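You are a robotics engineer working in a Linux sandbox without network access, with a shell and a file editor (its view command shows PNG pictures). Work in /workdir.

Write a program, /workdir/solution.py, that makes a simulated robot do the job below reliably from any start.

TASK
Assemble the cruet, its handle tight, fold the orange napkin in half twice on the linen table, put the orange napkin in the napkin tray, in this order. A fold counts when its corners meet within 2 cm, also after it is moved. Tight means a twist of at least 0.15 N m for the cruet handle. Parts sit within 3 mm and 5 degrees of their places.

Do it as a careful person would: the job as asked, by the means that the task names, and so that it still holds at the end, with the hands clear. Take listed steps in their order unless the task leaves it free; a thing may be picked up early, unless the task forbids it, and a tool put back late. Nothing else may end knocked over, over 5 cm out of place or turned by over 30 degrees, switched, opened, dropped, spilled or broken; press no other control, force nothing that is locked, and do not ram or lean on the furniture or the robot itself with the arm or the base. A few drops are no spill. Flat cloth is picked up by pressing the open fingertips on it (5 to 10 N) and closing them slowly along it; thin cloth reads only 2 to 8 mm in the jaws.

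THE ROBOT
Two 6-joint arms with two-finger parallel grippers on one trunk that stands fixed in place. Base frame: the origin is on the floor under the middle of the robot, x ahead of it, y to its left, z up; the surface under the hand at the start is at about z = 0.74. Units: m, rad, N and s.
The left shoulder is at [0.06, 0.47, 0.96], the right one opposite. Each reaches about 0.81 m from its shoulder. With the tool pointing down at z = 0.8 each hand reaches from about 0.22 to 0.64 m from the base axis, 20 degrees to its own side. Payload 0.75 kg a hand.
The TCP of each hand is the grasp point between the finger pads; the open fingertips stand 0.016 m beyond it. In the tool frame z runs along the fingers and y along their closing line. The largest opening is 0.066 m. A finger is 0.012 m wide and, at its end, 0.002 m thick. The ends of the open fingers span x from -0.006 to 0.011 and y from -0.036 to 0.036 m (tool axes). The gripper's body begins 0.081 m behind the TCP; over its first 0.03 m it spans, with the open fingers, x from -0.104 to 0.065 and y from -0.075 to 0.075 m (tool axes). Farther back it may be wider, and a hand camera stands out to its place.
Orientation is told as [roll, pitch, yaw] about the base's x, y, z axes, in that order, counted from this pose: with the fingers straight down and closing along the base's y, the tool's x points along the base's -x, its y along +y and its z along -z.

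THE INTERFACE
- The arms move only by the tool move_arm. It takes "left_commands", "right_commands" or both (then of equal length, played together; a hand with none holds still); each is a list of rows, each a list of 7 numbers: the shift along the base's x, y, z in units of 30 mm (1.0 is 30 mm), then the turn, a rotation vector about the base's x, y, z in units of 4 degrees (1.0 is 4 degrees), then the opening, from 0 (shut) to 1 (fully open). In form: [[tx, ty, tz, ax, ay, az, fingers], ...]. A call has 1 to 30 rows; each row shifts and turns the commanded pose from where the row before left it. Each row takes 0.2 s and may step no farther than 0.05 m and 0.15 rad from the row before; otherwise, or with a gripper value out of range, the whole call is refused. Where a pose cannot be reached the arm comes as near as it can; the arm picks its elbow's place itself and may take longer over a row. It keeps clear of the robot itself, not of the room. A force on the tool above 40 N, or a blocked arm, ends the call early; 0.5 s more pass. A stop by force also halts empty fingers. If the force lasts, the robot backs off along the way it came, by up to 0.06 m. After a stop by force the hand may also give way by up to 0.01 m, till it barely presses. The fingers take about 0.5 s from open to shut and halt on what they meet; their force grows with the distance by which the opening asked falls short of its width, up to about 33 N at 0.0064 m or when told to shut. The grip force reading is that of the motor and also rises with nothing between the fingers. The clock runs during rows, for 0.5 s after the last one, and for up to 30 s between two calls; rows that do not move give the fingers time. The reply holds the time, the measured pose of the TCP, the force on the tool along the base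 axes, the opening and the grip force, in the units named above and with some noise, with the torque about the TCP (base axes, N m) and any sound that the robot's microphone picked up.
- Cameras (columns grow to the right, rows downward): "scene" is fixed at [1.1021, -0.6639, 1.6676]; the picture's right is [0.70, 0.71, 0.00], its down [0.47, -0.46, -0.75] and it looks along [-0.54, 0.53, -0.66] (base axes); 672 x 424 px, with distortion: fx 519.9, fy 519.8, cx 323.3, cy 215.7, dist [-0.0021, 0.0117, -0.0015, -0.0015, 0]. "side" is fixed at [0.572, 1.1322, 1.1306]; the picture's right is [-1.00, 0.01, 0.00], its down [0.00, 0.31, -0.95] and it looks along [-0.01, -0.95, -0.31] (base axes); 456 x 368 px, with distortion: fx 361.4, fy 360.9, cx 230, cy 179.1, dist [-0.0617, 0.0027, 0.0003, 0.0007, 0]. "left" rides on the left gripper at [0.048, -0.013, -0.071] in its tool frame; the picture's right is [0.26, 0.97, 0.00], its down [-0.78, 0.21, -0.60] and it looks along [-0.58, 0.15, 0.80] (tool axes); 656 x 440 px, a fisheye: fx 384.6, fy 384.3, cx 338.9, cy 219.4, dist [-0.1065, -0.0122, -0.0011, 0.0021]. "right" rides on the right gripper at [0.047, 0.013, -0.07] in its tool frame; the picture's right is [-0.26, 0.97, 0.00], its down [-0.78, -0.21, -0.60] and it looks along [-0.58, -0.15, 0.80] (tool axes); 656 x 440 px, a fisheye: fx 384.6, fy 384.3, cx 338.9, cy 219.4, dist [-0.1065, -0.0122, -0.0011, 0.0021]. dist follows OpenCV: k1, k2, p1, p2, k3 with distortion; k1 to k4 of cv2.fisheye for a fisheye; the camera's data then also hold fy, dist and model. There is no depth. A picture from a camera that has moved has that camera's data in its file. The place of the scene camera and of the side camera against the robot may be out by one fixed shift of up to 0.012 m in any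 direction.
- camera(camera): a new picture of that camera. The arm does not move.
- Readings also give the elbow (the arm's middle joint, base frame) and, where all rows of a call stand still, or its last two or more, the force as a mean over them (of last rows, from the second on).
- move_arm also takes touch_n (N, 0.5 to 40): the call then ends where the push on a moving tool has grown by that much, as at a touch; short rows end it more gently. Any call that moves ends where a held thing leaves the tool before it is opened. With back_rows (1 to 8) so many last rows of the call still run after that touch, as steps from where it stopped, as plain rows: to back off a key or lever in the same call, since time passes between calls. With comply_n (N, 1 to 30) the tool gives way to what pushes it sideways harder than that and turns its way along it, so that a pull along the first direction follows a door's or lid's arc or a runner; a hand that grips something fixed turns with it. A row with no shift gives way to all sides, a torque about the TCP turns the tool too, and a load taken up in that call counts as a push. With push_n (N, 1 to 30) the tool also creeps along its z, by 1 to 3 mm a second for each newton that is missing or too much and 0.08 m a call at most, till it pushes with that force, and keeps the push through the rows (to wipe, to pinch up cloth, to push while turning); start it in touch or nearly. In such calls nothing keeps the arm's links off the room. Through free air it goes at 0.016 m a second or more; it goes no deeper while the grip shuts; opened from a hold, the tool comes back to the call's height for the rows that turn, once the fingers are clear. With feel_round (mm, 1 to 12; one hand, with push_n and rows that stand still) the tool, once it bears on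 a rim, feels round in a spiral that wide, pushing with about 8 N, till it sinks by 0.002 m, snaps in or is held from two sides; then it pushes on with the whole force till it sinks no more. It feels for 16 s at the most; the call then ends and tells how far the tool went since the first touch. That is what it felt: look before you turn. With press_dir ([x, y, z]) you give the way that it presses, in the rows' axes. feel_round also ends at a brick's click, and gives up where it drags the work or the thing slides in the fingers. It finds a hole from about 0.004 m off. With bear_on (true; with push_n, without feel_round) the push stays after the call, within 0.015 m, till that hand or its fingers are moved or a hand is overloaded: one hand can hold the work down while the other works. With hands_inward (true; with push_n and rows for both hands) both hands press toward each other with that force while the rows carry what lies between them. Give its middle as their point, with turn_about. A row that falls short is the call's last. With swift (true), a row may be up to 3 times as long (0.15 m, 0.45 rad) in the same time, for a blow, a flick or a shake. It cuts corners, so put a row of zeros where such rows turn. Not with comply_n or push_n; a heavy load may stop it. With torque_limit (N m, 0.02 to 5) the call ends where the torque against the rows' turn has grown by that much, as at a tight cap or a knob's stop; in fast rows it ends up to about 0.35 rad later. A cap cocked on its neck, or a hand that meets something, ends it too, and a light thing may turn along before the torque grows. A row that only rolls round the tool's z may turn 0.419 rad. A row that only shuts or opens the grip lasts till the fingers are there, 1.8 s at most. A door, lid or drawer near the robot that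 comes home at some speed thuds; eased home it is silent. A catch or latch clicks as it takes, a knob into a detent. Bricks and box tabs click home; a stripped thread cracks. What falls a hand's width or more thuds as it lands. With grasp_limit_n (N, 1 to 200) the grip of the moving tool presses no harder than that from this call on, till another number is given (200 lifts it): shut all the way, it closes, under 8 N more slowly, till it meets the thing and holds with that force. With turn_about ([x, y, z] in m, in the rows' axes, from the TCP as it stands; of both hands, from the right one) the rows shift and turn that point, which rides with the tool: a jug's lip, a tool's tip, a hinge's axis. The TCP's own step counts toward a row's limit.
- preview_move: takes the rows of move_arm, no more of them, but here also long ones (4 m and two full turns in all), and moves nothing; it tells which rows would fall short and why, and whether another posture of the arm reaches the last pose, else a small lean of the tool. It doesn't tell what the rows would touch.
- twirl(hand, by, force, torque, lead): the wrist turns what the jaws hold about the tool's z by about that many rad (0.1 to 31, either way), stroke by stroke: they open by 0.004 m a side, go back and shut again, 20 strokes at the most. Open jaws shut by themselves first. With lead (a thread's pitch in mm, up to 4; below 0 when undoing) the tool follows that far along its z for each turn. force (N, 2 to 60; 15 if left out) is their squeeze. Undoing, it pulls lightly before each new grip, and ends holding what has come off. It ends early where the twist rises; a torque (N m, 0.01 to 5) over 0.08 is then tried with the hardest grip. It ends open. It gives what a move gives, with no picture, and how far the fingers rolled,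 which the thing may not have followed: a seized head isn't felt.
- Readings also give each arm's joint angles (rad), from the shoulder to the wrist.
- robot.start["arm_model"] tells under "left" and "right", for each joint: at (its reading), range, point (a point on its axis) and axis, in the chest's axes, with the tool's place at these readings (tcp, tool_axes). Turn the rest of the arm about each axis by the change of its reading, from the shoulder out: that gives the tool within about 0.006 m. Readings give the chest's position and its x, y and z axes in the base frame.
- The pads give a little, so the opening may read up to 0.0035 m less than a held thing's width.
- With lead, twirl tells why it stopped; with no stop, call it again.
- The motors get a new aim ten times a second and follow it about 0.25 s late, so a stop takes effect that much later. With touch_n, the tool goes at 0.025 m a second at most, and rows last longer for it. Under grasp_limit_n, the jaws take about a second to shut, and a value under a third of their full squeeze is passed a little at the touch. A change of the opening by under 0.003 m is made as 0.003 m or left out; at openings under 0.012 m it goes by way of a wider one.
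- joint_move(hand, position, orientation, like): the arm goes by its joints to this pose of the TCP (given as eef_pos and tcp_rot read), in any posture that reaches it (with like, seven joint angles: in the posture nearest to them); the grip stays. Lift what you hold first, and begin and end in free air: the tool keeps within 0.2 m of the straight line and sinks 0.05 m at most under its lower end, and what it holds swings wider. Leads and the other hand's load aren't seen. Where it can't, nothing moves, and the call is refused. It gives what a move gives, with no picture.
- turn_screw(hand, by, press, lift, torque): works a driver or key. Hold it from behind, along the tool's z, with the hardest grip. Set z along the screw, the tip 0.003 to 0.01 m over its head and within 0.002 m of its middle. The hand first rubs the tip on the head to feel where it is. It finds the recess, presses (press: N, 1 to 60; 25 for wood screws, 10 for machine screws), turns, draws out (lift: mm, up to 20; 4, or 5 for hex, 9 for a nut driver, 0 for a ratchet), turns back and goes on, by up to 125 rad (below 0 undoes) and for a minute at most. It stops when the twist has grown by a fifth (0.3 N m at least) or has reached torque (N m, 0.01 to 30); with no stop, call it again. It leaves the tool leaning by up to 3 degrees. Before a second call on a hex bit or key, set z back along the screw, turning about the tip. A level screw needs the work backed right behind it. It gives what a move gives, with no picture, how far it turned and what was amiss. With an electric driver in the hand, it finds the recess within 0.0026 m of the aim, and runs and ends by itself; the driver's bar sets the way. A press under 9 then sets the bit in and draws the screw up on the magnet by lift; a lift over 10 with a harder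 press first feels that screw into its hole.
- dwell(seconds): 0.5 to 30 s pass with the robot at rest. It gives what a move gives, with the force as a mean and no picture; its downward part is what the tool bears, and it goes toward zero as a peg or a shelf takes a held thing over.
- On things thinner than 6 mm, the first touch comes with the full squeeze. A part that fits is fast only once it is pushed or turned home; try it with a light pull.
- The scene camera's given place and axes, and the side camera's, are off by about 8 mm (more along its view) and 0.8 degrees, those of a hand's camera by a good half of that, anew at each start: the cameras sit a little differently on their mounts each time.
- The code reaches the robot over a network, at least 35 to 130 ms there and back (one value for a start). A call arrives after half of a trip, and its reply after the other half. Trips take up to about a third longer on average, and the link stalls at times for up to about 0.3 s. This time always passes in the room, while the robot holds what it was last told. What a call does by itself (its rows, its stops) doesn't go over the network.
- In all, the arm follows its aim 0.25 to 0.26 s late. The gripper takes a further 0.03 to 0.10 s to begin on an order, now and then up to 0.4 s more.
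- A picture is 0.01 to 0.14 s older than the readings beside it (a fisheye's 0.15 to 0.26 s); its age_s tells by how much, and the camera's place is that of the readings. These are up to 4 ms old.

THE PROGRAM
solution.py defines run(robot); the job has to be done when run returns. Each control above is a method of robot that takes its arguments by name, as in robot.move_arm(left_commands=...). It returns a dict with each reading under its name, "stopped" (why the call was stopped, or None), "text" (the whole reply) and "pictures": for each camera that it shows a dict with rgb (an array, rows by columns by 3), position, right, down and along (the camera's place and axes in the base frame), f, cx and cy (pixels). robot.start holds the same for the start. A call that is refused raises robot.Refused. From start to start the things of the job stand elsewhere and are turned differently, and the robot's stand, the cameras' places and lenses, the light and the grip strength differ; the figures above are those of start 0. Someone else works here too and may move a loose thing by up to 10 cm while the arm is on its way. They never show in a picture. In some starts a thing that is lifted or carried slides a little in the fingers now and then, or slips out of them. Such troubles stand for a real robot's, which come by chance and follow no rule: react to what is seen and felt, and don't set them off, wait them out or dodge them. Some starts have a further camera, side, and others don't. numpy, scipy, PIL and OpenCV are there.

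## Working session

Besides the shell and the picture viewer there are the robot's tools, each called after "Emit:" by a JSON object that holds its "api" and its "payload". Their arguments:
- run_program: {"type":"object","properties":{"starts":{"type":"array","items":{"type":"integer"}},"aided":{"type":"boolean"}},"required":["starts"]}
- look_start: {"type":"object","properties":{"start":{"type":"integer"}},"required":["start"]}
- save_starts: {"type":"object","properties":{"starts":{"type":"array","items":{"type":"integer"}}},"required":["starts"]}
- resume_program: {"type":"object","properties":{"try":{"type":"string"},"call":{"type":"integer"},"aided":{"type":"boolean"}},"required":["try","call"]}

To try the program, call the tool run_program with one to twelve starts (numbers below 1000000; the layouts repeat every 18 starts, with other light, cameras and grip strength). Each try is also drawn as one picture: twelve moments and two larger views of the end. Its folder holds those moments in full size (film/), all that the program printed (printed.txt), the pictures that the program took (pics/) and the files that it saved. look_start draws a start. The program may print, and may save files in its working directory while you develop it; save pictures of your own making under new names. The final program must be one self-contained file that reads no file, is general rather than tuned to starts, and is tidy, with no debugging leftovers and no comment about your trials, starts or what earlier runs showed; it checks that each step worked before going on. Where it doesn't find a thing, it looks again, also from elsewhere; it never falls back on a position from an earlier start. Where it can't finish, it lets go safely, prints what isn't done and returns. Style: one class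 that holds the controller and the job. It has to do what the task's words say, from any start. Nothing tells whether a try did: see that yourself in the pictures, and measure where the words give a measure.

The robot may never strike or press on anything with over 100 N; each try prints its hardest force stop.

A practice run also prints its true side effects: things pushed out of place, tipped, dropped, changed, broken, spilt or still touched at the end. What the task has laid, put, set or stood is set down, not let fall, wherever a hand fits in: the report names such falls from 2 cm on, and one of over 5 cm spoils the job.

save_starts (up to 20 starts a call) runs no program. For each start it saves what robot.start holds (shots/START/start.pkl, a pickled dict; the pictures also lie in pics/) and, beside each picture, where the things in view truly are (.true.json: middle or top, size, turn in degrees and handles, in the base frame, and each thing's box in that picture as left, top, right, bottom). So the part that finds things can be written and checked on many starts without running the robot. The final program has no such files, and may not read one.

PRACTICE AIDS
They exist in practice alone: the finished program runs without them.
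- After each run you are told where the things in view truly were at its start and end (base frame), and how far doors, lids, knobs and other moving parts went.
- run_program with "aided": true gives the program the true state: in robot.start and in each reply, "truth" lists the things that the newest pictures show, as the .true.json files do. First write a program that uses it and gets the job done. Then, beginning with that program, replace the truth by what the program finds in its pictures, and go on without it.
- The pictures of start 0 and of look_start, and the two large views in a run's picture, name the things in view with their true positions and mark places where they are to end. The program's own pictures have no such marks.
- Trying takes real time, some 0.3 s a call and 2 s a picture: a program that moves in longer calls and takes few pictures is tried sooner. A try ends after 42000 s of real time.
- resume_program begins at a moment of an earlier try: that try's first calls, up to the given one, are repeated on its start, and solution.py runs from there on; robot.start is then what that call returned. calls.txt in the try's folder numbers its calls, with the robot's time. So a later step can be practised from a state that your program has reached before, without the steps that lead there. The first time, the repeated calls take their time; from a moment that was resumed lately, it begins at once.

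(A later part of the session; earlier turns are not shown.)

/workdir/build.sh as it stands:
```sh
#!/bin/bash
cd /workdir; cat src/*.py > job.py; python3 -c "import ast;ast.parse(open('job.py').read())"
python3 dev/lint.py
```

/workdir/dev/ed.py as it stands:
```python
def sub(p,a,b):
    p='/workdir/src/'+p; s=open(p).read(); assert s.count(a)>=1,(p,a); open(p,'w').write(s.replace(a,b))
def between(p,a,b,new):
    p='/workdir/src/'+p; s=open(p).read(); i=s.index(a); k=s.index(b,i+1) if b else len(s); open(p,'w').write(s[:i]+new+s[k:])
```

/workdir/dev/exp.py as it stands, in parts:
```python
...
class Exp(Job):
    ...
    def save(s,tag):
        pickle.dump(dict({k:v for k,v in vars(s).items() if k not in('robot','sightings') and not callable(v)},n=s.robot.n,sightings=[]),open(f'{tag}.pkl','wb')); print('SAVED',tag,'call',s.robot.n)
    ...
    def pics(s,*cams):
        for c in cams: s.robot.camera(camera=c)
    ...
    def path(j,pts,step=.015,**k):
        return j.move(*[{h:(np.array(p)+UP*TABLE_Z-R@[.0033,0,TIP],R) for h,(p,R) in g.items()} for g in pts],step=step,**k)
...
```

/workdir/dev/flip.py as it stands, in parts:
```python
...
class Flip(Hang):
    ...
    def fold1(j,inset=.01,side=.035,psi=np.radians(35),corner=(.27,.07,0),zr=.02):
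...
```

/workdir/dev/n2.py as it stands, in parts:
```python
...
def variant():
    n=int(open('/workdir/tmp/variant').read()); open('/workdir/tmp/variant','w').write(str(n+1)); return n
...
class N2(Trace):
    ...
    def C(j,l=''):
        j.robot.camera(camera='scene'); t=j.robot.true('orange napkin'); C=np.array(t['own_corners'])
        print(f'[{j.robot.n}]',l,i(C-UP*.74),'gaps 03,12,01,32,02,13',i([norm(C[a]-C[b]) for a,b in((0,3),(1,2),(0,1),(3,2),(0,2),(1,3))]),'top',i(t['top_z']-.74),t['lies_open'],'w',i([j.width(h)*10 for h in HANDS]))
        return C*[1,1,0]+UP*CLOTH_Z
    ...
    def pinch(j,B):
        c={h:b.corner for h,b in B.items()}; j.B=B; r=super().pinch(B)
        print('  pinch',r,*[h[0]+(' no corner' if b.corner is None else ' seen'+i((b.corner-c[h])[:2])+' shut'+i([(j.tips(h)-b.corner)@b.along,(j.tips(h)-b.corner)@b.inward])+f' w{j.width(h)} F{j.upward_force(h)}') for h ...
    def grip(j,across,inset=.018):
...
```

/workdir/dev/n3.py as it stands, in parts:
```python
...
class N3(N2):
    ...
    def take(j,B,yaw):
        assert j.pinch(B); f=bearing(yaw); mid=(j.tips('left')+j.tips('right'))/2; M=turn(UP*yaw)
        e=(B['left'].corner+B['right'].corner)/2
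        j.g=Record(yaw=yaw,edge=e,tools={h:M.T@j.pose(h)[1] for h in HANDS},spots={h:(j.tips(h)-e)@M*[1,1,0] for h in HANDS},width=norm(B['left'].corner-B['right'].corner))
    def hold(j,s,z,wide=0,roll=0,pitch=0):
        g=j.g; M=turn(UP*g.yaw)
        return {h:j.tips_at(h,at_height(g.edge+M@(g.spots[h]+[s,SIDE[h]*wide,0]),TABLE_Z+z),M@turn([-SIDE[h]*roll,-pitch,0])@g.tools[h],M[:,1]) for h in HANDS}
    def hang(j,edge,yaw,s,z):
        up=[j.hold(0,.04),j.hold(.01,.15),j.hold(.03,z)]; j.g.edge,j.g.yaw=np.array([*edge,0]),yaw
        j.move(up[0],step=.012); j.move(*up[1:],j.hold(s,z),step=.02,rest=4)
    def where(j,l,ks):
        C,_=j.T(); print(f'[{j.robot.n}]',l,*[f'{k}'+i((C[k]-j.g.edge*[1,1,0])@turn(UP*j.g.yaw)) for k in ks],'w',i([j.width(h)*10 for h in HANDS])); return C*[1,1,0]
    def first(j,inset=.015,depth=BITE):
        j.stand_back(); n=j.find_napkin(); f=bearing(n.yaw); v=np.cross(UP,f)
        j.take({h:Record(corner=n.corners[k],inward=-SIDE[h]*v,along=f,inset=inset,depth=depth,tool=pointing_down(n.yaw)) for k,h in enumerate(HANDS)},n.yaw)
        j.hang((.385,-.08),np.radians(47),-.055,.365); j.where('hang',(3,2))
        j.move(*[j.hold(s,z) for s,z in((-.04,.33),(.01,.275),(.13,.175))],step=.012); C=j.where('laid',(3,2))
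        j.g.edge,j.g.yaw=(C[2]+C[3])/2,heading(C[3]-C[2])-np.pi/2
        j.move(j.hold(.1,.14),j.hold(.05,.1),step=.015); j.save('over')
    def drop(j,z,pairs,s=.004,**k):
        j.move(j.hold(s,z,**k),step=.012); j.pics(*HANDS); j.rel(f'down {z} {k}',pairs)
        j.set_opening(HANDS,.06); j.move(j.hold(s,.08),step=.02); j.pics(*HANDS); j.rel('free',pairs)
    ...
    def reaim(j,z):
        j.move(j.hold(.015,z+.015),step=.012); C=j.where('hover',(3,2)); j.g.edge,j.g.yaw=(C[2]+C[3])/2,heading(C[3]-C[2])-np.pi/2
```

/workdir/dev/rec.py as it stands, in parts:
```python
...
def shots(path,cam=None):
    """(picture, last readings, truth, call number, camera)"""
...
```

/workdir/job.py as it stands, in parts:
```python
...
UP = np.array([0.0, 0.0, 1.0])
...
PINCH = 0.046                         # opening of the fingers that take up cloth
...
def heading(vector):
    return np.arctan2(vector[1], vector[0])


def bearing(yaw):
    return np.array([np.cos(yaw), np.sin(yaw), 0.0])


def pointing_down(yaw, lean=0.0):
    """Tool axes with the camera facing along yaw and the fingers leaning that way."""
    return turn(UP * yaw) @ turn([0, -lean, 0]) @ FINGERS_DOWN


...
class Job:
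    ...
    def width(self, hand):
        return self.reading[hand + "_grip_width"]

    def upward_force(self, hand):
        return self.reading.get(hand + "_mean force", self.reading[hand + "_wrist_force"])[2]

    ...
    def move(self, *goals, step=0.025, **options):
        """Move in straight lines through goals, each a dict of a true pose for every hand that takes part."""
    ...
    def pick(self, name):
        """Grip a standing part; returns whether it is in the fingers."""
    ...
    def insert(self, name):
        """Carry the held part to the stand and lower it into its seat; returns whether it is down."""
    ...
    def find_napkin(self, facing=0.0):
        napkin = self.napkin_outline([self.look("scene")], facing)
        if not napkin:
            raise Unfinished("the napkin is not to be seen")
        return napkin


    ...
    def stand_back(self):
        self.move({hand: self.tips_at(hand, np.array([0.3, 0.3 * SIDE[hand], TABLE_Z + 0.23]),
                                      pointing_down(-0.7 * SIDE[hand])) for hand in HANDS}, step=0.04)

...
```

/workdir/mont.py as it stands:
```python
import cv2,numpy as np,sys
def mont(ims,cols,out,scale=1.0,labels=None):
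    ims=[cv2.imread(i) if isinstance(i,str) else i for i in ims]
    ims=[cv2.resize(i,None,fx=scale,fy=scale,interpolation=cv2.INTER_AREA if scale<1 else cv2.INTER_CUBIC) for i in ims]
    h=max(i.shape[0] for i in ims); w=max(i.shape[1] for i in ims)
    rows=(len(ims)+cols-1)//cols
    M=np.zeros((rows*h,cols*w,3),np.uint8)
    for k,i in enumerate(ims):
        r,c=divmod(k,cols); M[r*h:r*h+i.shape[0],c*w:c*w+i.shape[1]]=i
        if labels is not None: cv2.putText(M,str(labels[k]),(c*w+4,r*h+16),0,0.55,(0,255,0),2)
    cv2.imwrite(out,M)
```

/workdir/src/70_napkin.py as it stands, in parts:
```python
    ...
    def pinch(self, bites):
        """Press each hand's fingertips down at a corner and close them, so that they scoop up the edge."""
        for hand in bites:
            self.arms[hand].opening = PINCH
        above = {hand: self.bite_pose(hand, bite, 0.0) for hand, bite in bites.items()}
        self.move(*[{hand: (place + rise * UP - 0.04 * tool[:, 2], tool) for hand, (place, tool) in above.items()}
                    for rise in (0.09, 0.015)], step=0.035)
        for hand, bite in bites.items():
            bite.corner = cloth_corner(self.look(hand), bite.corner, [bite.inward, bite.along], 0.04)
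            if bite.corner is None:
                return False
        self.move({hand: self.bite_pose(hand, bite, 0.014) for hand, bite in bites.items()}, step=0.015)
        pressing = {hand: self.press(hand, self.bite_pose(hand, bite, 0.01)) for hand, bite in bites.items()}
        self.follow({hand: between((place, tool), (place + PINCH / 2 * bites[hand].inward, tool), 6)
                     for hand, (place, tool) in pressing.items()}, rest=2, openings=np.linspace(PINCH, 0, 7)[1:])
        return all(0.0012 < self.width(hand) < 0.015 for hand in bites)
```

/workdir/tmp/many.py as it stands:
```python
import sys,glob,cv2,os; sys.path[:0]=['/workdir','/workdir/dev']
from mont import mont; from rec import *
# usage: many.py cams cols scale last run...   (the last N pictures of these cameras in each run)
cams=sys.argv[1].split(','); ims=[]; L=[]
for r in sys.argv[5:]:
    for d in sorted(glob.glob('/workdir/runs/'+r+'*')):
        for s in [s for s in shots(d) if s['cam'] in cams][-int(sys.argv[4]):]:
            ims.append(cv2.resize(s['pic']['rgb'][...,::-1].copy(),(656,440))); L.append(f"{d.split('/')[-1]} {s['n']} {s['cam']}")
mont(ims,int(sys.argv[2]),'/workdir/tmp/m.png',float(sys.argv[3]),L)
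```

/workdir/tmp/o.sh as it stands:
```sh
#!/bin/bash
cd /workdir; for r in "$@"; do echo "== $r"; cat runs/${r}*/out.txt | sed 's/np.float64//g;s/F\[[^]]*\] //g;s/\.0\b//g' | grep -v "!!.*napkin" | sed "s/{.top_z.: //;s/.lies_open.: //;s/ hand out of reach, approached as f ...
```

Emit:
{"api": "resume_program", "payload": {"try": "009_start0", "call": 25, "aided": true}}

```text
start 0: the program crashed; ended at 44 s after 14 calls; force stops 0; side effects: dinner napkin is still touched; picture: runs/057_start0/film.png
truly, at the start (base frame, m): salt pot middle [0.355, -0.272, 0.775], turned -90.0 degrees; pepper pot middle [0.355, -0.342, 0.775], turned -90.0 degrees; oregano pot middle [0.433, -0.45, 0.775], turned -90.0 degrees; mustard pot middle [0.352, -0.418, 0.775], turned -90.0 degrees; cruet column middle [0.5, -0.45, 0.771], turned -90.0 degrees; cruet handle middle [0.55, -0.42, 0.764], turned -90.0 degrees; orange napkin middle [0.452, 0.001, 0.741], its own corners [[0.273, 0.178, 0.741], [0.278, -0.178, 0.741], [0.629, -0.172, 0.741], [0.625, 0.174, 0.741]], 98% lying open; linen table top [0.545, -0.02, 0.74], turned -90.0 degrees; napkin tray top [0.445, 0.32, 0.745], turned -90.0 degrees; cruet tray middle [0.445, -0.36, 0.746], turned -90.0 degrees; cruet stand middle [0.489, -0.324, 0.783], turned -90.0 degrees; napkin tray middle [0.445, 0.32, 0.755], turned -90.0 degrees
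truly, at the end (base frame, m): salt pot middle [0.355, -0.272, 0.775], turned -90.0 degrees; pepper pot middle [0.355, -0.342, 0.775], turned -90.0 degrees; oregano pot middle [0.433, -0.45, 0.775], turned -90.0 degrees; mustard pot middle [0.352, -0.418, 0.775], turned -90.0 degrees; cruet column middle [0.5, -0.45, 0.771], turned -90.0 degrees; cruet handle middle [0.55, -0.42, 0.764], turned -90.0 degrees; orange napkin middle [0.45, -0.002, 0.741], its own corners [[0.278, 0.148, 0.74], [0.284, -0.145, 0.741], [0.629, -0.174, 0.741], [0.621, 0.177, 0.741]], 94% lying open; linen table top [0.545, -0.02, 0.74], turned -90.0 degrees; napkin tray top [0.445, 0.32, 0.745], turned -90.0 degrees; napkin tray middle [0.445, 0.32, 0.755], turned -90.0 degrees; cruet tray middle [0.445, -0.36, 0.746], turned -90.0 degrees; cruet stand middle [0.489, -0.324, 0.783], turned -90.0 degrees
Traceback (most recent call last):
  File "solution.py", line 4, in run
    j=N3(robot,'009_start0/survey'); P=((0,3),(1,2)); j.first(*[(.007,.038),(.007,.032),(.004,.042)][variant()]); j.reaim(.04); j.drop(.04,P,s=-.003); j.iron(P); j.save('fold1')
                                                      ~~~~~~~^^^^^^^^^^^^^^^^^^^^^^^^^^^^^^^^^^^^^^^^^^^^^^^^^^^
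  File "/workdir/dev/n3.py", line 24, in first
    j.take({h:Record(corner=n.corners[k],inward=-SIDE[h]*v,along=f,inset=inset,depth=depth,tool=pointing_down(n.yaw)) for k,h in enumerate(HANDS)},n.yaw)
    ~~~~~~^^^^^^^^^^^^^^^^^^^^^^^^^^^^^^^^^^^^^^^^^^^^^^^^^^^^^^^^^^^^^^^^^^^^^^^^^^^^^^^^^^^^^^^^^^^^^^^^^^^^^^^^^^^^^^^^^^^^^^^^^^^^^^^^^^^^^^^^^^^^^^^
  File "/workdir/dev/n3.py", line 11, in take
    assert j.pinch(B); f=bearing(yaw); mid=(j.tips('left')+j.tips('right'))/2; M=turn(UP*yaw)
           ~~~~~~~^^^
AssertionError
```

Emit:
{"api": "resume_program", "payload": {"try": "009_start0", "call": 25, "aided": true}}

```text
start 0: the program ran to its end; ended at 76 s after 38 calls; force stops 0; side effects: none; picture: runs/058_start0/film.png
truly, at the start (base frame, m): salt pot middle [0.355, -0.272, 0.775], turned -90.0 degrees; pepper pot middle [0.355, -0.342, 0.775], turned -90.0 degrees; oregano pot middle [0.433, -0.45, 0.775], turned -90.0 degrees; mustard pot middle [0.352, -0.418, 0.775], turned -90.0 degrees; cruet column middle [0.5, -0.45, 0.771], turned -90.0 degrees; cruet handle middle [0.55, -0.42, 0.764], turned -90.0 degrees; orange napkin middle [0.452, 0.001, 0.741], its own corners [[0.273, 0.178, 0.741], [0.278, -0.178, 0.741], [0.629, -0.172, 0.741], [0.625, 0.174, 0.741]], 98% lying open; linen table top [0.545, -0.02, 0.74], turned -90.0 degrees; napkin tray top [0.445, 0.32, 0.745], turned -90.0 degrees; cruet tray middle [0.445, -0.36, 0.746], turned -90.0 degrees; cruet stand middle [0.489, -0.324, 0.783], turned -90.0 degrees; napkin tray middle [0.445, 0.32, 0.755], turned -90.0 degrees
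truly, at the end (base frame, m): salt pot middle [0.355, -0.272, 0.775], turned -90.0 degrees; pepper pot middle [0.355, -0.342, 0.775], turned -90.0 degrees; oregano pot middle [0.433, -0.45, 0.775], turned -90.0 degrees; mustard pot middle [0.352, -0.418, 0.775], turned -90.0 degrees; cruet column middle [0.5, -0.45, 0.771], turned -90.0 degrees; cruet handle middle [0.55, -0.42, 0.764], turned -90.0 degrees; orange napkin middle [0.434, -0.032, 0.741], its own corners [[0.249, 0.008, 0.741], [0.504, -0.211, 0.741], [0.507, -0.212, 0.741], [0.248, 0.027, 0.741]], 51% lying open; linen table top [0.545, -0.02, 0.74], turned -90.0 degrees; napkin tray top [0.445, 0.32, 0.745], turned -90.0 degrees; cruet stand middle [0.489, -0.324, 0.783], turned -90.0 degrees; cruet tray middle [0.445, -0.36, 0.746], turned -90.0 degrees; napkin tray middle [0.445, 0.32, 0.755], turned -90.0 degrees
```

```bash
cd /workdir && tmp/o.sh 056 057 058; python3 tmp/many.py left,right 6 .36 6 056 057 058
```

```text
== 056
  pinch True l seen[-1,1] shut[9,38] w0.0018 F9.84 r seen[-3,-4] shut[11,38] w0.0018 F10.34
[41] hang 3[-13,167,46] 2[-44,-182,45] w [18,16]
[43] laid 3[-11,180,1] 2[-15,-174,1] w [18,18]
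SAVED over call 44
[46] hover 3[0,177,1] 2[0,-177,1] w [18,18]
[50] down 0.04 {} 0-3[3,-38,43] 1-2[9,37,39] top 53
[55] free 0-3[5,-10,5] 1-2[1,11,1] top 19
[59] iron 0-3[6,-14,1] 1-2[-3,4,0] top 17
SAVED fold1 call 62
== 057
  pinch False l seen[-1,1] shut[11,32] w0 F11.03 r seen[-3,-4] shut[11,33] w0.0018 F12.19
== 058
  pinch True l seen[-2,1] shut[9,42] w0.0016 F9.71 r seen[-3,-4] shut[8,43] w0.0075 F11.88
[42] hang 3[-31,167,37] 2[-48,-183,43] w [16,16]
[44] laid 3[-16,172,1] 2[-11,-181,1] w [14,16]
SAVED over call 45
[47] hover 3[0,177,1] 2[0,-177,1] w [16,16]
[51] down 0.04 {} 0-3[-1,-44,42] 1-2[9,44,42] top 57
[56] free 0-3[-7,-20,0] 1-2[1,11,1] top 16
[60] iron 0-3[-13,-11,0] 1-2[-3,2,0] top 15
SAVED fold1 call 63
```

View /workdir/tmp/m.png

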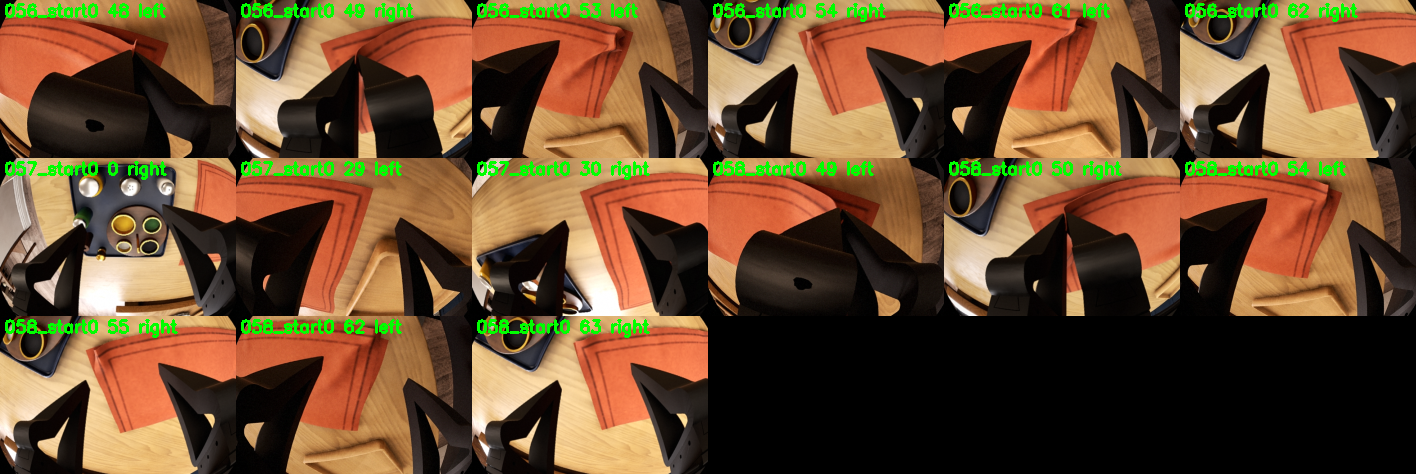

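```bash
cd /workdir
cat >> dev/n3.py <<'EOF'
    def second(j,kinds,inset=.014,yaw=.17):
        j.stand_back(); n=j.find_napkin(-.75); f=bearing(n.yaw); v=np.cross(UP,f); B={}
        for k,h in enumerate(HANDS):
            if kinds[k]=='x': B[h]=Record(corner=n.corners[k],inward=f,along=-SIDE[h]*v,inset=inset,depth=BITE,tool=pointing_down(heading(v),(-.3,.15)[k] if kinds=='xx' else .5))
            else: B[h]=Record(corner=n.corners[k],inward=-SIDE[h]*v,along=f,inset=inset,depth=(.032,BITE)[k],tool=(pointing_down(n.yaw,.5 if kinds=='ll' else .2),pointing_down(heading(-f),.1))[k])
        j.take(B,n.yaw); j.pics(*HANDS); x=.038 if kinds=='xx' else .04
        j.hang((.3,-.06),yaw,-.07-x,.35); j.where('hang',(0,3,1,2)); j.pics('side'); j.save('hang')
        j.move(*[j.hold(s-x,z) for s,z in((-.06,.325),(.03,.285),(.1,.255),(.17,.175))],step=.012); C=j.where('laid',(1,2)); j.pics('side')
        j.aim2(C); j.move(j.hold(.08,.135),j.hold(.04,.095),j.hold(.005,.055),step=.015); j.aim2(j.where('hover',(1,2))); j.save('over')
    def aim2(j,C): j.g.edge=(C[1]+C[2])/2+bearing(j.g.yaw+np.pi/2)*j.g.width/2
P2=((0,2),(3,2),(1,2))
EOF
cat > solution.py <<'EOF'
import sys; sys.path[:0]=['/workdir/dev']
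from n3 import *
def run(robot):
    j=N3(robot,'056_start0/fold1'); k=variant(); j.second(('xx','ll')[k],(.014,.011)[k]); j.drop(.04,P2,s=(-.008,-.003)[k]); j.pics('side'); j.save('fold2')
EOF
echo 0 > tmp/variant
```

```text
(no output)
```

Emit:
{"api": "resume_program", "payload": {"try": "056_start0", "call": 62, "aided": true}}

```text
start 0: the program ran to its end; ended at 120 s after 34 calls; force stops 0; side effects: none; picture: runs/059_start0/film.png
truly, at the start (base frame, m): salt pot middle [0.355, -0.272, 0.775], turned -90.0 degrees; pepper pot middle [0.355, -0.342, 0.775], turned -90.0 degrees; oregano pot middle [0.433, -0.45, 0.775], turned -90.0 degrees; mustard pot middle [0.352, -0.418, 0.775], turned -90.0 degrees; cruet column middle [0.5, -0.45, 0.771], turned -90.0 degrees; cruet handle middle [0.55, -0.42, 0.764], turned -90.0 degrees; orange napkin middle [0.452, 0.001, 0.741], its own corners [[0.273, 0.178, 0.741], [0.278, -0.178, 0.741], [0.629, -0.172, 0.741], [0.625, 0.174, 0.741]], 98% lying open; linen table top [0.545, -0.02, 0.74], turned -90.0 degrees; napkin tray top [0.445, 0.32, 0.745], turned -90.0 degrees; cruet tray middle [0.445, -0.36, 0.746], turned -90.0 degrees; cruet stand middle [0.489, -0.324, 0.783], turned -90.0 degrees; napkin tray middle [0.445, 0.32, 0.755], turned -90.0 degrees
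truly, at the end (base frame, m): salt pot middle [0.355, -0.272, 0.775], turned -90.0 degrees; pepper pot middle [0.355, -0.342, 0.775], turned -90.0 degrees; oregano pot middle [0.433, -0.45, 0.775], turned -90.0 degrees; mustard pot middle [0.352, -0.418, 0.775], turned -90.0 degrees; cruet column middle [0.5, -0.45, 0.771], turned -90.0 degrees; cruet handle middle [0.55, -0.42, 0.764], turned -90.0 degrees; orange napkin middle [0.342, -0.043, 0.744], its own corners [[0.272, -0.131, 0.742], [0.289, -0.149, 0.75], [0.265, -0.124, 0.741], [0.259, -0.124, 0.741]], 27% lying open; linen table top [0.545, -0.02, 0.74], turned -90.0 degrees; napkin tray top [0.445, 0.32, 0.745], turned -90.0 degrees; cruet stand middle [0.489, -0.324, 0.783], turned -90.0 degrees; cruet tray middle [0.445, -0.36, 0.746], turned -90.0 degrees; napkin tray middle [0.445, 0.32, 0.755], turned -90.0 degrees
```

Emit:
{"api": "resume_program", "payload": {"try": "056_start0", "call": 62, "aided": true}}

```text
start 0: the program ran to its end; ended at 121 s after 34 calls; force stops 0; side effects: none; picture: runs/060_start0/film.png
truly, at the start (base frame, m): salt pot middle [0.355, -0.272, 0.775], turned -90.0 degrees; pepper pot middle [0.355, -0.342, 0.775], turned -90.0 degrees; oregano pot middle [0.433, -0.45, 0.775], turned -90.0 degrees; mustard pot middle [0.352, -0.418, 0.775], turned -90.0 degrees; cruet column middle [0.5, -0.45, 0.771], turned -90.0 degrees; cruet handle middle [0.55, -0.42, 0.764], turned -90.0 degrees; orange napkin middle [0.452, 0.001, 0.741], its own corners [[0.273, 0.178, 0.741], [0.278, -0.178, 0.741], [0.629, -0.172, 0.741], [0.625, 0.174, 0.741]], 98% lying open; linen table top [0.545, -0.02, 0.74], turned -90.0 degrees; napkin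 tray top [0.445, 0.32, 0.745], turned -90.0 degrees; cruet tray middle [0.445, -0.36, 0.746], turned -90.0 degrees; cruet stand middle [0.489, -0.324, 0.783], turned -90.0 degrees; napkin tray middle [0.445, 0.32, 0.755], turned -90.0 degrees
truly, at the end (base frame, m): salt pot middle [0.355, -0.272, 0.775], turned -90.0 degrees; pepper pot middle [0.355, -0.342, 0.775], turned -90.0 degrees; oregano pot middle [0.433, -0.45, 0.775], turned -90.0 degrees; mustard pot middle [0.352, -0.418, 0.775], turned -90.0 degrees; cruet column middle [0.5, -0.45, 0.771], turned -90.0 degrees; cruet handle middle [0.55, -0.42, 0.764], turned -90.0 degrees; orange napkin middle [0.365, -0.051, 0.743], its own corners [[0.29, -0.138, 0.753], [0.309, -0.145, 0.741], [0.293, -0.141, 0.741], [0.271, -0.13, 0.741]], 28% lying open; linen table top [0.545, -0.02, 0.74], turned -90.0 degrees; napkin tray top [0.445, 0.32, 0.745], turned -90.0 degrees; cruet stand middle [0.489, -0.324, 0.783], turned -90.0 degrees; cruet tray middle [0.445, -0.36, 0.746], turned -90.0 degrees; napkin tray middle [0.445, 0.32, 0.755], turned -90.0 degrees
```

```bash
cd /workdir && tmp/o.sh 059 060; python3 tmp/many.py left,right,side 6 .36 12 059 060
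```

```text
== 059
  pinch True l seen[11,-2] shut[15,42] w0.0019 F8.76 r seen[-5,6] shut[17,33] w0.0088 F-3.45
[80] hang 0[-74,-69,361] 3[-74,-65,345] 1[-81,-84,30] 2[-71,-60,15] w [19,22]
SAVED hang call 81
[83] laid 1[-21,-84,14] 2[-44,-57,1] w [19,22]
[86] hover 1[10,-94,14] 2[-11,-67,1] w [19,22]
SAVED over call 86
[90] down 0.04 {} 0-2[37,-2,51] 3-2[36,0,35] 1-2[22,-27,13] top 67
[95] free 0-2[6,-8,1] 3-2[-6,1,0] 1-2[19,-29,9] top 25
SAVED fold2 call 96
== 060
  pinch True l seen[18,-5] shut[16,27] w0.0019 F8.74 r seen[-7,4] shut[13,41] w0.0019 F7.6
[80] hang 0[-93,-43,362] 3[-105,-42,347] 1[-52,-79,45] 2[-53,-78,34] w [18,18]
SAVED hang call 81
[83] laid 1[-5,-84,3] 2[-22,-78,3] w [18,18]
[86] hover 1[9,-86,5] 2[-7,-80,5] w [18,18]
SAVED over call 86
[90] down 0.04 {} 0-2[20,35,49] 3-2[8,36,33] 1-2[16,-6,0] top 62
[95] free 0-2[-2,3,12] 3-2[-20,15,0] 1-2[15,-7,0] top 23
SAVED fold2 call 96
```

View /workdir/tmp/m.png

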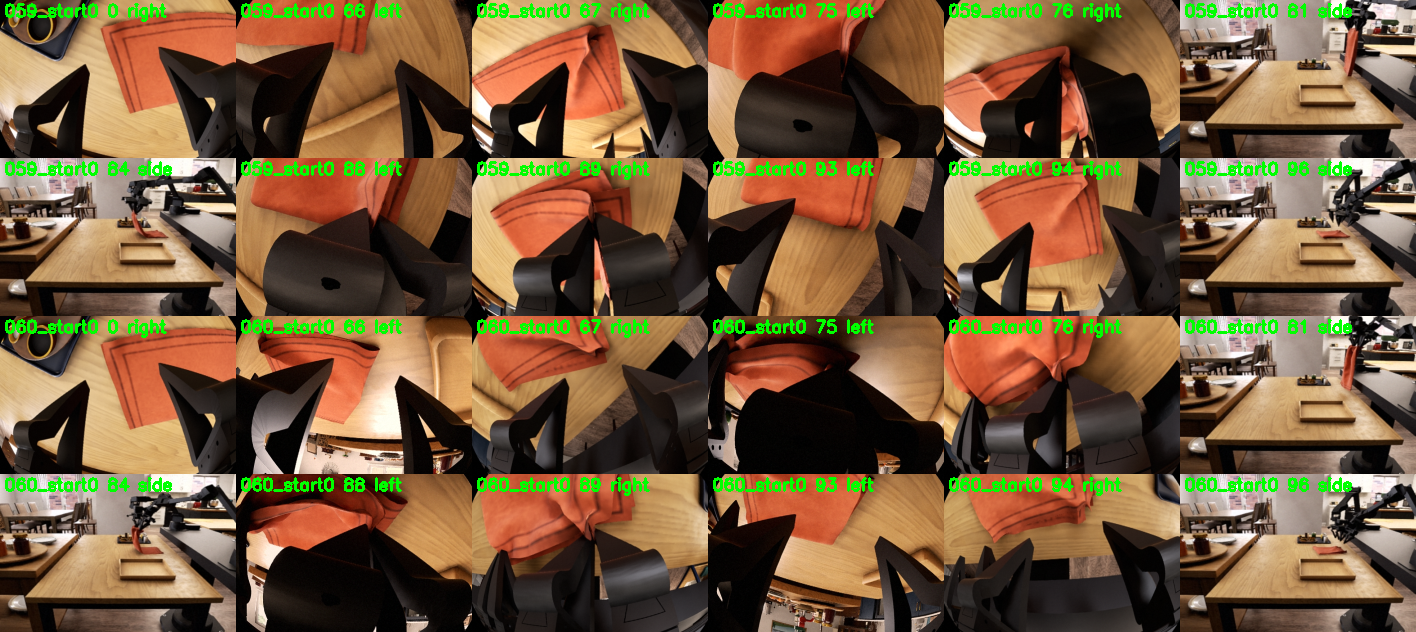

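```bash
cd /workdir && cat > tmp/pick.py <<'EOF'
import sys,glob,cv2,os; sys.path[:0]=['/workdir','/workdir/dev']
from mont import mont; from rec import *
# usage: pick.py cols scale run:call,call ...
ims=[]; L=[]
for a in sys.argv[3:]:
    r,cs=a.split(':'); d=glob.glob('/workdir/runs/'+r+'*')[0]; S={s['n']:s for s in shots(d)}
    for c in cs.split(','): s=S[int(c)]; ims.append(cv2.resize(s['pic']['rgb'][...,::-1].copy(),(656,440))); L.append(f"{r} {c} {s['cam']}")
mont(ims,int(sys.argv[1]),'/workdir/tmp/m.png',float(sys.argv[2]),L)
EOF
python3 tmp/pick.py 3 .72 059:66,67,76,89,93,94
```

```text
(no output)
```

View /workdir/tmp/m.png

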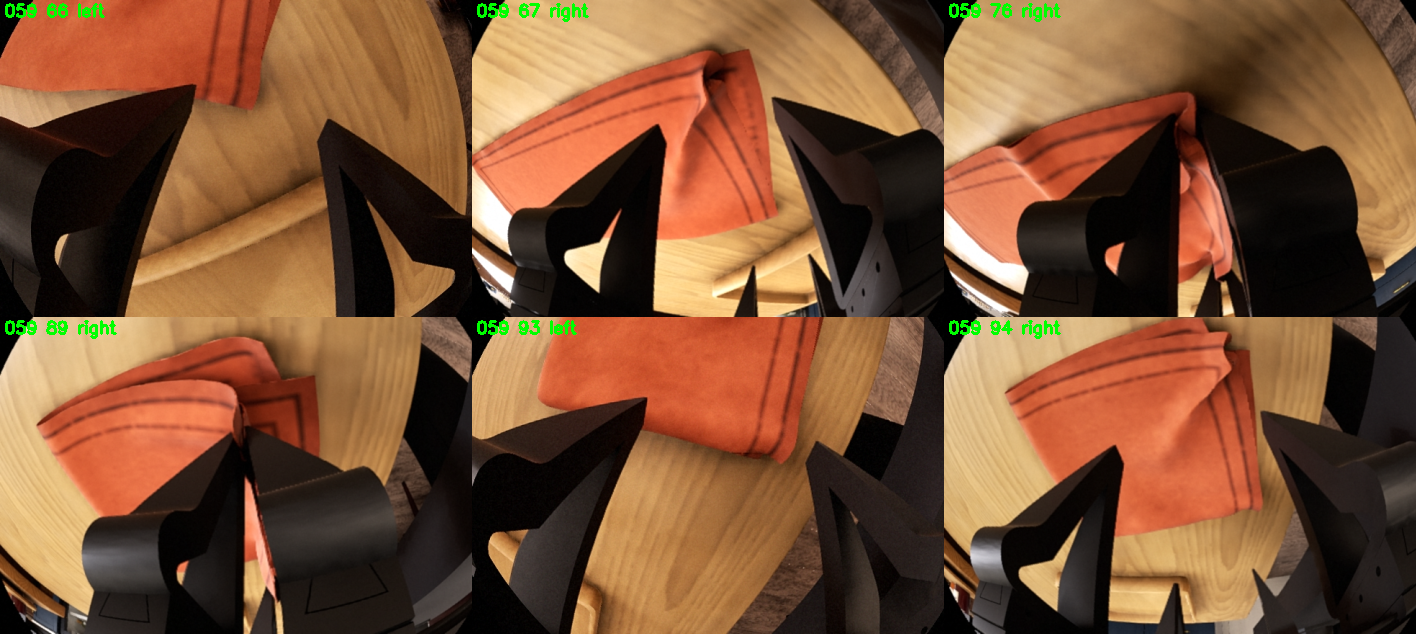

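```bash
cd /workdir
python3 - <<'EOF'
import sys; sys.path.insert(0,'/workdir/dev')
from ed import *
sub('70_napkin.py','np.linspace(PINCH, 0, 7)','np.linspace(PINCH, self.nip, 7)')
sub('70_napkin.py','0.0012 < self','0.0005 + self.nip < self')
sub('../dev/n2.py',"f' w{j.width(h)} F{j.upward_force(h)}'","f' w{j.width(h)} F{j.upward_force(h)} g{j.reading[h+\"_grasp_force\"]}'")
EOF
./build.sh; cat > solution.py <<'EOF'
import sys; sys.path[:0]=['/workdir/dev']
from n3 import *
def run(robot):
    j=N3(robot,'009_start0/survey'); P=((0,3),(1,2)); j.nip=(.0005,.0015)[variant()]; j.first(.008,.039); j.reaim(.04); j.drop(.04,P,s=-.003); j.save('fold1')
EOF
echo 0 > tmp/variant
```

```text
NO ATTR nip
```

Emit:
{"api": "resume_program", "payload": {"try": "009_start0", "call": 25, "aided": true}}

```text
start 0: the program ran to its end; ended at 66 s after 30 calls; force stops 0; side effects: none; picture: runs/061_start0/film.png
truly, at the start (base frame, m): salt pot middle [0.355, -0.272, 0.775], turned -90.0 degrees; pepper pot middle [0.355, -0.342, 0.775], turned -90.0 degrees; oregano pot middle [0.433, -0.45, 0.775], turned -90.0 degrees; mustard pot middle [0.352, -0.418, 0.775], turned -90.0 degrees; cruet column middle [0.5, -0.45, 0.771], turned -90.0 degrees; cruet handle middle [0.55, -0.42, 0.764], turned -90.0 degrees; orange napkin middle [0.452, 0.001, 0.741], its own corners [[0.273, 0.178, 0.741], [0.278, -0.178, 0.741], [0.629, -0.172, 0.741], [0.625, 0.174, 0.741]], 98% lying open; linen table top [0.545, -0.02, 0.74], turned -90.0 degrees; napkin tray top [0.445, 0.32, 0.745], turned -90.0 degrees; cruet tray middle [0.445, -0.36, 0.746], turned -90.0 degrees; cruet stand middle [0.489, -0.324, 0.783], turned -90.0 degrees; napkin tray middle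 [0.445, 0.32, 0.755], turned -90.0 degrees
truly, at the end (base frame, m): salt pot middle [0.355, -0.272, 0.775], turned -90.0 degrees; pepper pot middle [0.355, -0.342, 0.775], turned -90.0 degrees; oregano pot middle [0.433, -0.45, 0.775], turned -90.0 degrees; mustard pot middle [0.352, -0.418, 0.775], turned -90.0 degrees; cruet column middle [0.5, -0.45, 0.771], turned -90.0 degrees; cruet handle middle [0.55, -0.42, 0.764], turned -90.0 degrees; orange napkin middle [0.448, -0.03, 0.742], its own corners [[0.269, 0.008, 0.741], [0.519, -0.201, 0.741], [0.529, -0.208, 0.741], [0.259, 0.02, 0.741]], 50% lying open; linen table top [0.545, -0.02, 0.74], turned -90.0 degrees; napkin tray top [0.445, 0.32, 0.745], turned -90.0 degrees; cruet stand middle [0.489, -0.324, 0.783], turned -90.0 degrees; cruet tray middle [0.445, -0.36, 0.746], turned -90.0 degrees; napkin tray middle [0.445, 0.32, 0.755], turned -90.0 degrees
```

Emit:
{"api": "resume_program", "payload": {"try": "009_start0", "call": 25, "aided": true}}

```text
start 0: the program crashed; ended at 44 s after 14 calls; force stops 0; side effects: dinner napkin is still touched; picture: runs/062_start0/film.png
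truly, at the start (base frame, m): salt pot middle [0.355, -0.272, 0.775], turned -90.0 degrees; pepper pot middle [0.355, -0.342, 0.775], turned -90.0 degrees; oregano pot middle [0.433, -0.45, 0.775], turned -90.0 degrees; mustard pot middle [0.352, -0.418, 0.775], turned -90.0 degrees; cruet column middle [0.5, -0.45, 0.771], turned -90.0 degrees; cruet handle middle [0.55, -0.42, 0.764], turned -90.0 degrees; orange napkin middle [0.452, 0.001, 0.741], its own corners [[0.273, 0.178, 0.741], [0.278, -0.178, 0.741], [0.629, -0.172, 0.741], [0.625, 0.174, 0.741]], 98% lying open; linen table top [0.545, -0.02, 0.74], turned -90.0 degrees; napkin tray top [0.445, 0.32, 0.745], turned -90.0 degrees; cruet tray middle [0.445, -0.36, 0.746], turned -90.0 degrees; cruet stand middle [0.489, -0.324, 0.783], turned -90.0 degrees; napkin tray middle [0.445, 0.32, 0.755], turned -90.0 degrees
truly, at the end (base frame, m): salt pot middle [0.355, -0.272, 0.775], turned -90.0 degrees; pepper pot middle [0.355, -0.342, 0.775], turned -90.0 degrees; oregano pot middle [0.433, -0.45, 0.775], turned -90.0 degrees; mustard pot middle [0.352, -0.418, 0.775], turned -90.0 degrees; cruet column middle [0.5, -0.45, 0.771], turned -90.0 degrees; cruet handle middle [0.55, -0.42, 0.764], turned -90.0 degrees; orange napkin middle [0.451, -0.001, 0.741], its own corners [[0.278, 0.139, 0.741], [0.284, -0.139, 0.741], [0.629, -0.174, 0.741], [0.624, 0.176, 0.741]], 93% lying open; linen table top [0.545, -0.02, 0.74], turned -90.0 degrees; napkin tray top [0.445, 0.32, 0.745], turned -90.0 degrees; napkin tray middle [0.445, 0.32, 0.755], turned -90.0 degrees; cruet tray middle [0.445, -0.36, 0.746], turned -90.0 degrees; cruet stand middle [0.489, -0.324, 0.783], turned -90.0 degrees
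Traceback (most recent call last):
  File "solution.py", line 4, in run
    j=N3(robot,'009_start0/survey'); P=((0,3),(1,2)); j.nip=(.0005,.0015)[variant()]; j.first(.008,.039); j.reaim(.04); j.drop(.04,P,s=-.003); j.save('fold1')
                                                                                      ~~~~~~~^^^^^^^^^^^
  File "/workdir/dev/n3.py", line 24, in first
    j.take({h:Record(corner=n.corners[k],inward=-SIDE[h]*v,along=f,inset=inset,depth=depth,tool=pointing_down(n.yaw)) for k,h in enumerate(HANDS)},n.yaw)
    ~~~~~~^^^^^^^^^^^^^^^^^^^^^^^^^^^^^^^^^^^^^^^^^^^^^^^^^^^^^^^^^^^^^^^^^^^^^^^^^^^^^^^^^^^^^^^^^^^^^^^^^^^^^^^^^^^^^^^^^^^^^^^^^^^^^^^^^^^^^^^^^^^^^^^
  File "/workdir/dev/n3.py", line 11, in take
    assert j.pinch(B); f=bearing(yaw); mid=(j.tips('left')+j.tips('right'))/2; M=turn(UP*yaw)
           ~~~~~~~^^^
AssertionError
```

```bash
cd /workdir && tmp/o.sh 061 062; python3 tmp/many.py left,right 4 .5 4 061 062
```

```text
== 061
  pinch True l seen[-2,1] shut[10,39] w0.0018 F11.12 g33.3 r seen[-3,-4] shut[11,39] w0.0018 F9.84 g33.2
[41] hang 3[-31,153,39] 2[-53,-194,59] w [16,16]
[43] laid 3[-14,160,1] 2[5,-193,1] w [16,16]
SAVED over call 44
[46] hover 3[1,177,1] 2[0,-176,1] w [16,16]
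[50] down 0.04 {} 0-3[-1,-40,40] 1-2[5,39,39] top 55
[55] free 0-3[-3,-15,0] 1-2[-1,12,0] top 17
SAVED fold1 call 55
== 062
  ** [39] stopped in row 8 (left hand): the held thing left the tool; the commanded pose is now the measured one
  pinch False l seen[-2,1] shut[13,40] w0.0022 F11.14 g3.2 r seen[-3,-4] shut[12,39] w0.0019 F10.38 g14.2
```

View /workdir/tmp/m.png

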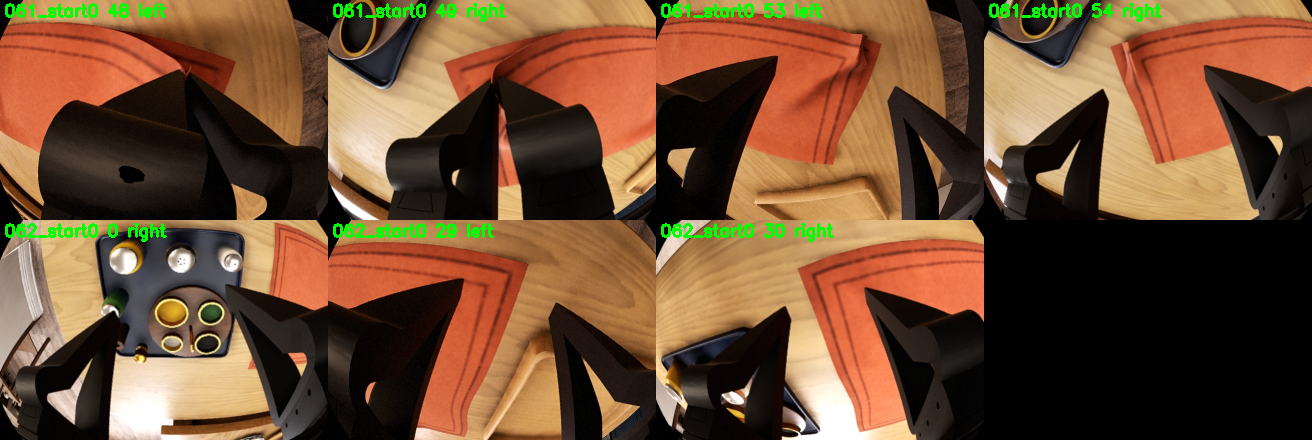

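```bash
cd /workdir && python3 - <<'EOF'
import sys; sys.path.insert(0,'/workdir/dev')
from ed import *
sub('70_napkin.py','0.0005 + self.nip < self','0.0012 < self')
sub('70_napkin.py','place + PINCH / 2 * bites[hand].inward, tool','place + PINCH / 2 * bites[hand].inward - 0.002 * UP, tool')
EOF
./build.sh; cat > solution.py <<'EOF'
import sys; sys.path[:0]=['/workdir/dev']
from n3 import *
def run(robot):
    P=((0,3),(1,2))
    if variant(): j=N3(robot,'061_start0/fold1')
    else:
        j=N3(robot,'009_start0/survey'); j.nip=.0013; j.first(.008,.039); j.reaim(.04); j.drop(.04,P,s=-.003); j.save('fold1')
    j.second('xx',.011); j.drop(.04,P2,s=-.008); j.save('fold2')
EOF
echo 0 > tmp/variant
```

```text
NO ATTR nip
```

Emit:
{"api": "resume_program", "payload": {"try": "009_start0", "call": 25, "aided": true}}

```text
start 0: the program ran to its end; ended at 113 s after 64 calls; force stops 0; side effects: none; picture: runs/063_start0/film.png
truly, at the start (base frame, m): salt pot middle [0.355, -0.272, 0.775], turned -90.0 degrees; pepper pot middle [0.355, -0.342, 0.775], turned -90.0 degrees; oregano pot middle [0.433, -0.45, 0.775], turned -90.0 degrees; mustard pot middle [0.352, -0.418, 0.775], turned -90.0 degrees; cruet column middle [0.5, -0.45, 0.771], turned -90.0 degrees; cruet handle middle [0.55, -0.42, 0.764], turned -90.0 degrees; orange napkin middle [0.452, 0.001, 0.741], its own corners [[0.273, 0.178, 0.741], [0.278, -0.178, 0.741], [0.629, -0.172, 0.741], [0.625, 0.174, 0.741]], 98% lying open; linen table top [0.545, -0.02, 0.74], turned -90.0 degrees; napkin tray top [0.445, 0.32, 0.745], turned -90.0 degrees; cruet tray middle [0.445, -0.36, 0.746], turned -90.0 degrees; cruet stand middle [0.489, -0.324, 0.783], turned -90.0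 degrees; napkin tray middle [0.445, 0.32, 0.755], turned -90.0 degrees
truly, at the end (base frame, m): salt pot middle [0.355, -0.272, 0.775], turned -90.0 degrees; pepper pot middle [0.355, -0.342, 0.775], turned -90.0 degrees; oregano pot middle [0.433, -0.45, 0.775], turned -90.0 degrees; mustard pot middle [0.352, -0.418, 0.775], turned -90.0 degrees; cruet column middle [0.5, -0.45, 0.771], turned -90.0 degrees; cruet handle middle [0.55, -0.42, 0.764], turned -90.0 degrees; orange napkin middle [0.352, -0.05, 0.743], its own corners [[0.291, -0.142, 0.766], [0.308, -0.139, 0.751], [0.28, -0.145, 0.761], [0.291, -0.133, 0.757]], 26% lying open; linen table top [0.545, -0.02, 0.74], turned -90.0 degrees; napkin tray top [0.445, 0.32, 0.745], turned -90.0 degrees; cruet stand middle [0.489, -0.324, 0.783], turned -90.0 degrees; cruet tray middle [0.445, -0.36, 0.746], turned -90.0 degrees; napkin tray middle [0.445, 0.32, 0.755], turned -90.0 degrees
```

Emit:
{"api": "resume_program", "payload": {"try": "061_start0", "call": 55, "aided": true}}

```text
start 0: the program ran to its end; ended at 113 s after 34 calls; force stops 0; side effects: none; picture: runs/064_start0/film.png
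truly, at the start (base frame, m): salt pot middle [0.355, -0.272, 0.775], turned -90.0 degrees; pepper pot middle [0.355, -0.342, 0.775], turned -90.0 degrees; oregano pot middle [0.433, -0.45, 0.775], turned -90.0 degrees; mustard pot middle [0.352, -0.418, 0.775], turned -90.0 degrees; cruet column middle [0.5, -0.45, 0.771], turned -90.0 degrees; cruet handle middle [0.55, -0.42, 0.764], turned -90.0 degrees; orange napkin middle [0.452, 0.001, 0.741], its own corners [[0.273, 0.178, 0.741], [0.278, -0.178, 0.741], [0.629, -0.172, 0.741], [0.625, 0.174, 0.741]], 98% lying open; linen table top [0.545, -0.02, 0.74], turned -90.0 degrees; napkin tray top [0.445, 0.32, 0.745], turned -90.0 degrees; cruet tray middle [0.445, -0.36, 0.746], turned -90.0 degrees; cruet stand middle [0.489, -0.324, 0.783], turned -90.0 degrees; napkin tray middle [0.445, 0.32, 0.755], turned -90.0 degrees
truly, at the end (base frame, m): salt pot middle [0.355, -0.272, 0.775], turned -90.0 degrees; pepper pot middle [0.355, -0.342, 0.775], turned -90.0 degrees; oregano pot middle [0.433, -0.45, 0.775], turned -90.0 degrees; mustard pot middle [0.352, -0.418, 0.775], turned -90.0 degrees; cruet column middle [0.5, -0.45, 0.771], turned -90.0 degrees; cruet handle middle [0.55, -0.42, 0.764], turned -90.0 degrees; orange napkin middle [0.345, -0.047, 0.744], its own corners [[0.277, -0.144, 0.741], [0.287, -0.145, 0.741], [0.27, -0.137, 0.741], [0.274, -0.134, 0.742]], 25% lying open; linen table top [0.545, -0.02, 0.74], turned -90.0 degrees; napkin tray top [0.445, 0.32, 0.745], turned -90.0 degrees; cruet stand middle [0.489, -0.324, 0.783], turned -90.0 degrees; cruet tray middle [0.445, -0.36, 0.746], turned -90.0 degrees; napkin tray middle [0.445, 0.32, 0.755], turned -90.0 degrees
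```

```bash
cd /workdir && tmp/o.sh 063 064; python3 tmp/many.py left,right 5 .42 10 063 064
```

```text
== 063
  pinch True l seen[-2,1] shut[11,40] w0.0019 F14.23 g13.9 r seen[-3,-4] shut[13,39] w0.0022 F13.06 g15.2
[41] hang 3[-26,159,45] 2[-39,-192,56] w [19,19]
[43] laid 3[-10,170,1] 2[-3,-183,1] w [19,19]
SAVED over call 44
[46] hover 3[0,177,1] 2[0,-177,1] w [18,19]
[50] down 0.04 {} 0-3[4,-40,43] 1-2[7,39,39] top 53
[55] free 0-3[12,-6,5] 1-2[0,13,1] top 19
SAVED fold1 call 55
  pinch True l seen[13,-6] shut[12,39] w0.0026 F9.64 g7 r seen[-6,7] shut[12,33] w0.0027 F-2.94 g14.9
[74] hang 0[-74,-76,350] 3[-73,-77,345] 1[-71,-74,33] 2[-71,-79,19] w [27,26]
SAVED hang call 75
[77] laid 1[-6,-80,13] 2[-35,-82,15] w [27,26]
[80] hover 1[15,-79,13] 2[-15,-81,15] w [27,26]
SAVED over call 80
[84] down 0.04 {} 0-2[39,5,26] 3-2[40,4,22] 1-2[30,2,-2] top 67
[89] free 0-2[11,1,5] 3-2[13,10,-4] 1-2[29,1,-10] top 28
SAVED fold2 call 89
== 064
  pinch True l seen[14,-6] shut[13,39] w0.0024 F9.77 g26.5 r seen[-5,9] shut[12,32] w0.0024 F-2.55 g32.6
[74] hang 0[-74,-84,348] 3[-81,-66,337] 1[-77,-77,36] 2[-76,-72,16] w [22,22]
SAVED hang call 75
[77] laid 1[-26,-81,7] 2[-43,-71,5] w [22,22]
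[80] hover 1[8,-86,7] 2[-8,-76,5] w [22,22]
SAVED over call 80
[84] down 0.04 {} 0-2[32,-7,34] 3-2[24,11,24] 1-2[17,-10,2] top 63
[89] free 0-2[6,-8,0] 3-2[4,2,1] 1-2[15,-11,0] top 30
SAVED fold2 call 89
```

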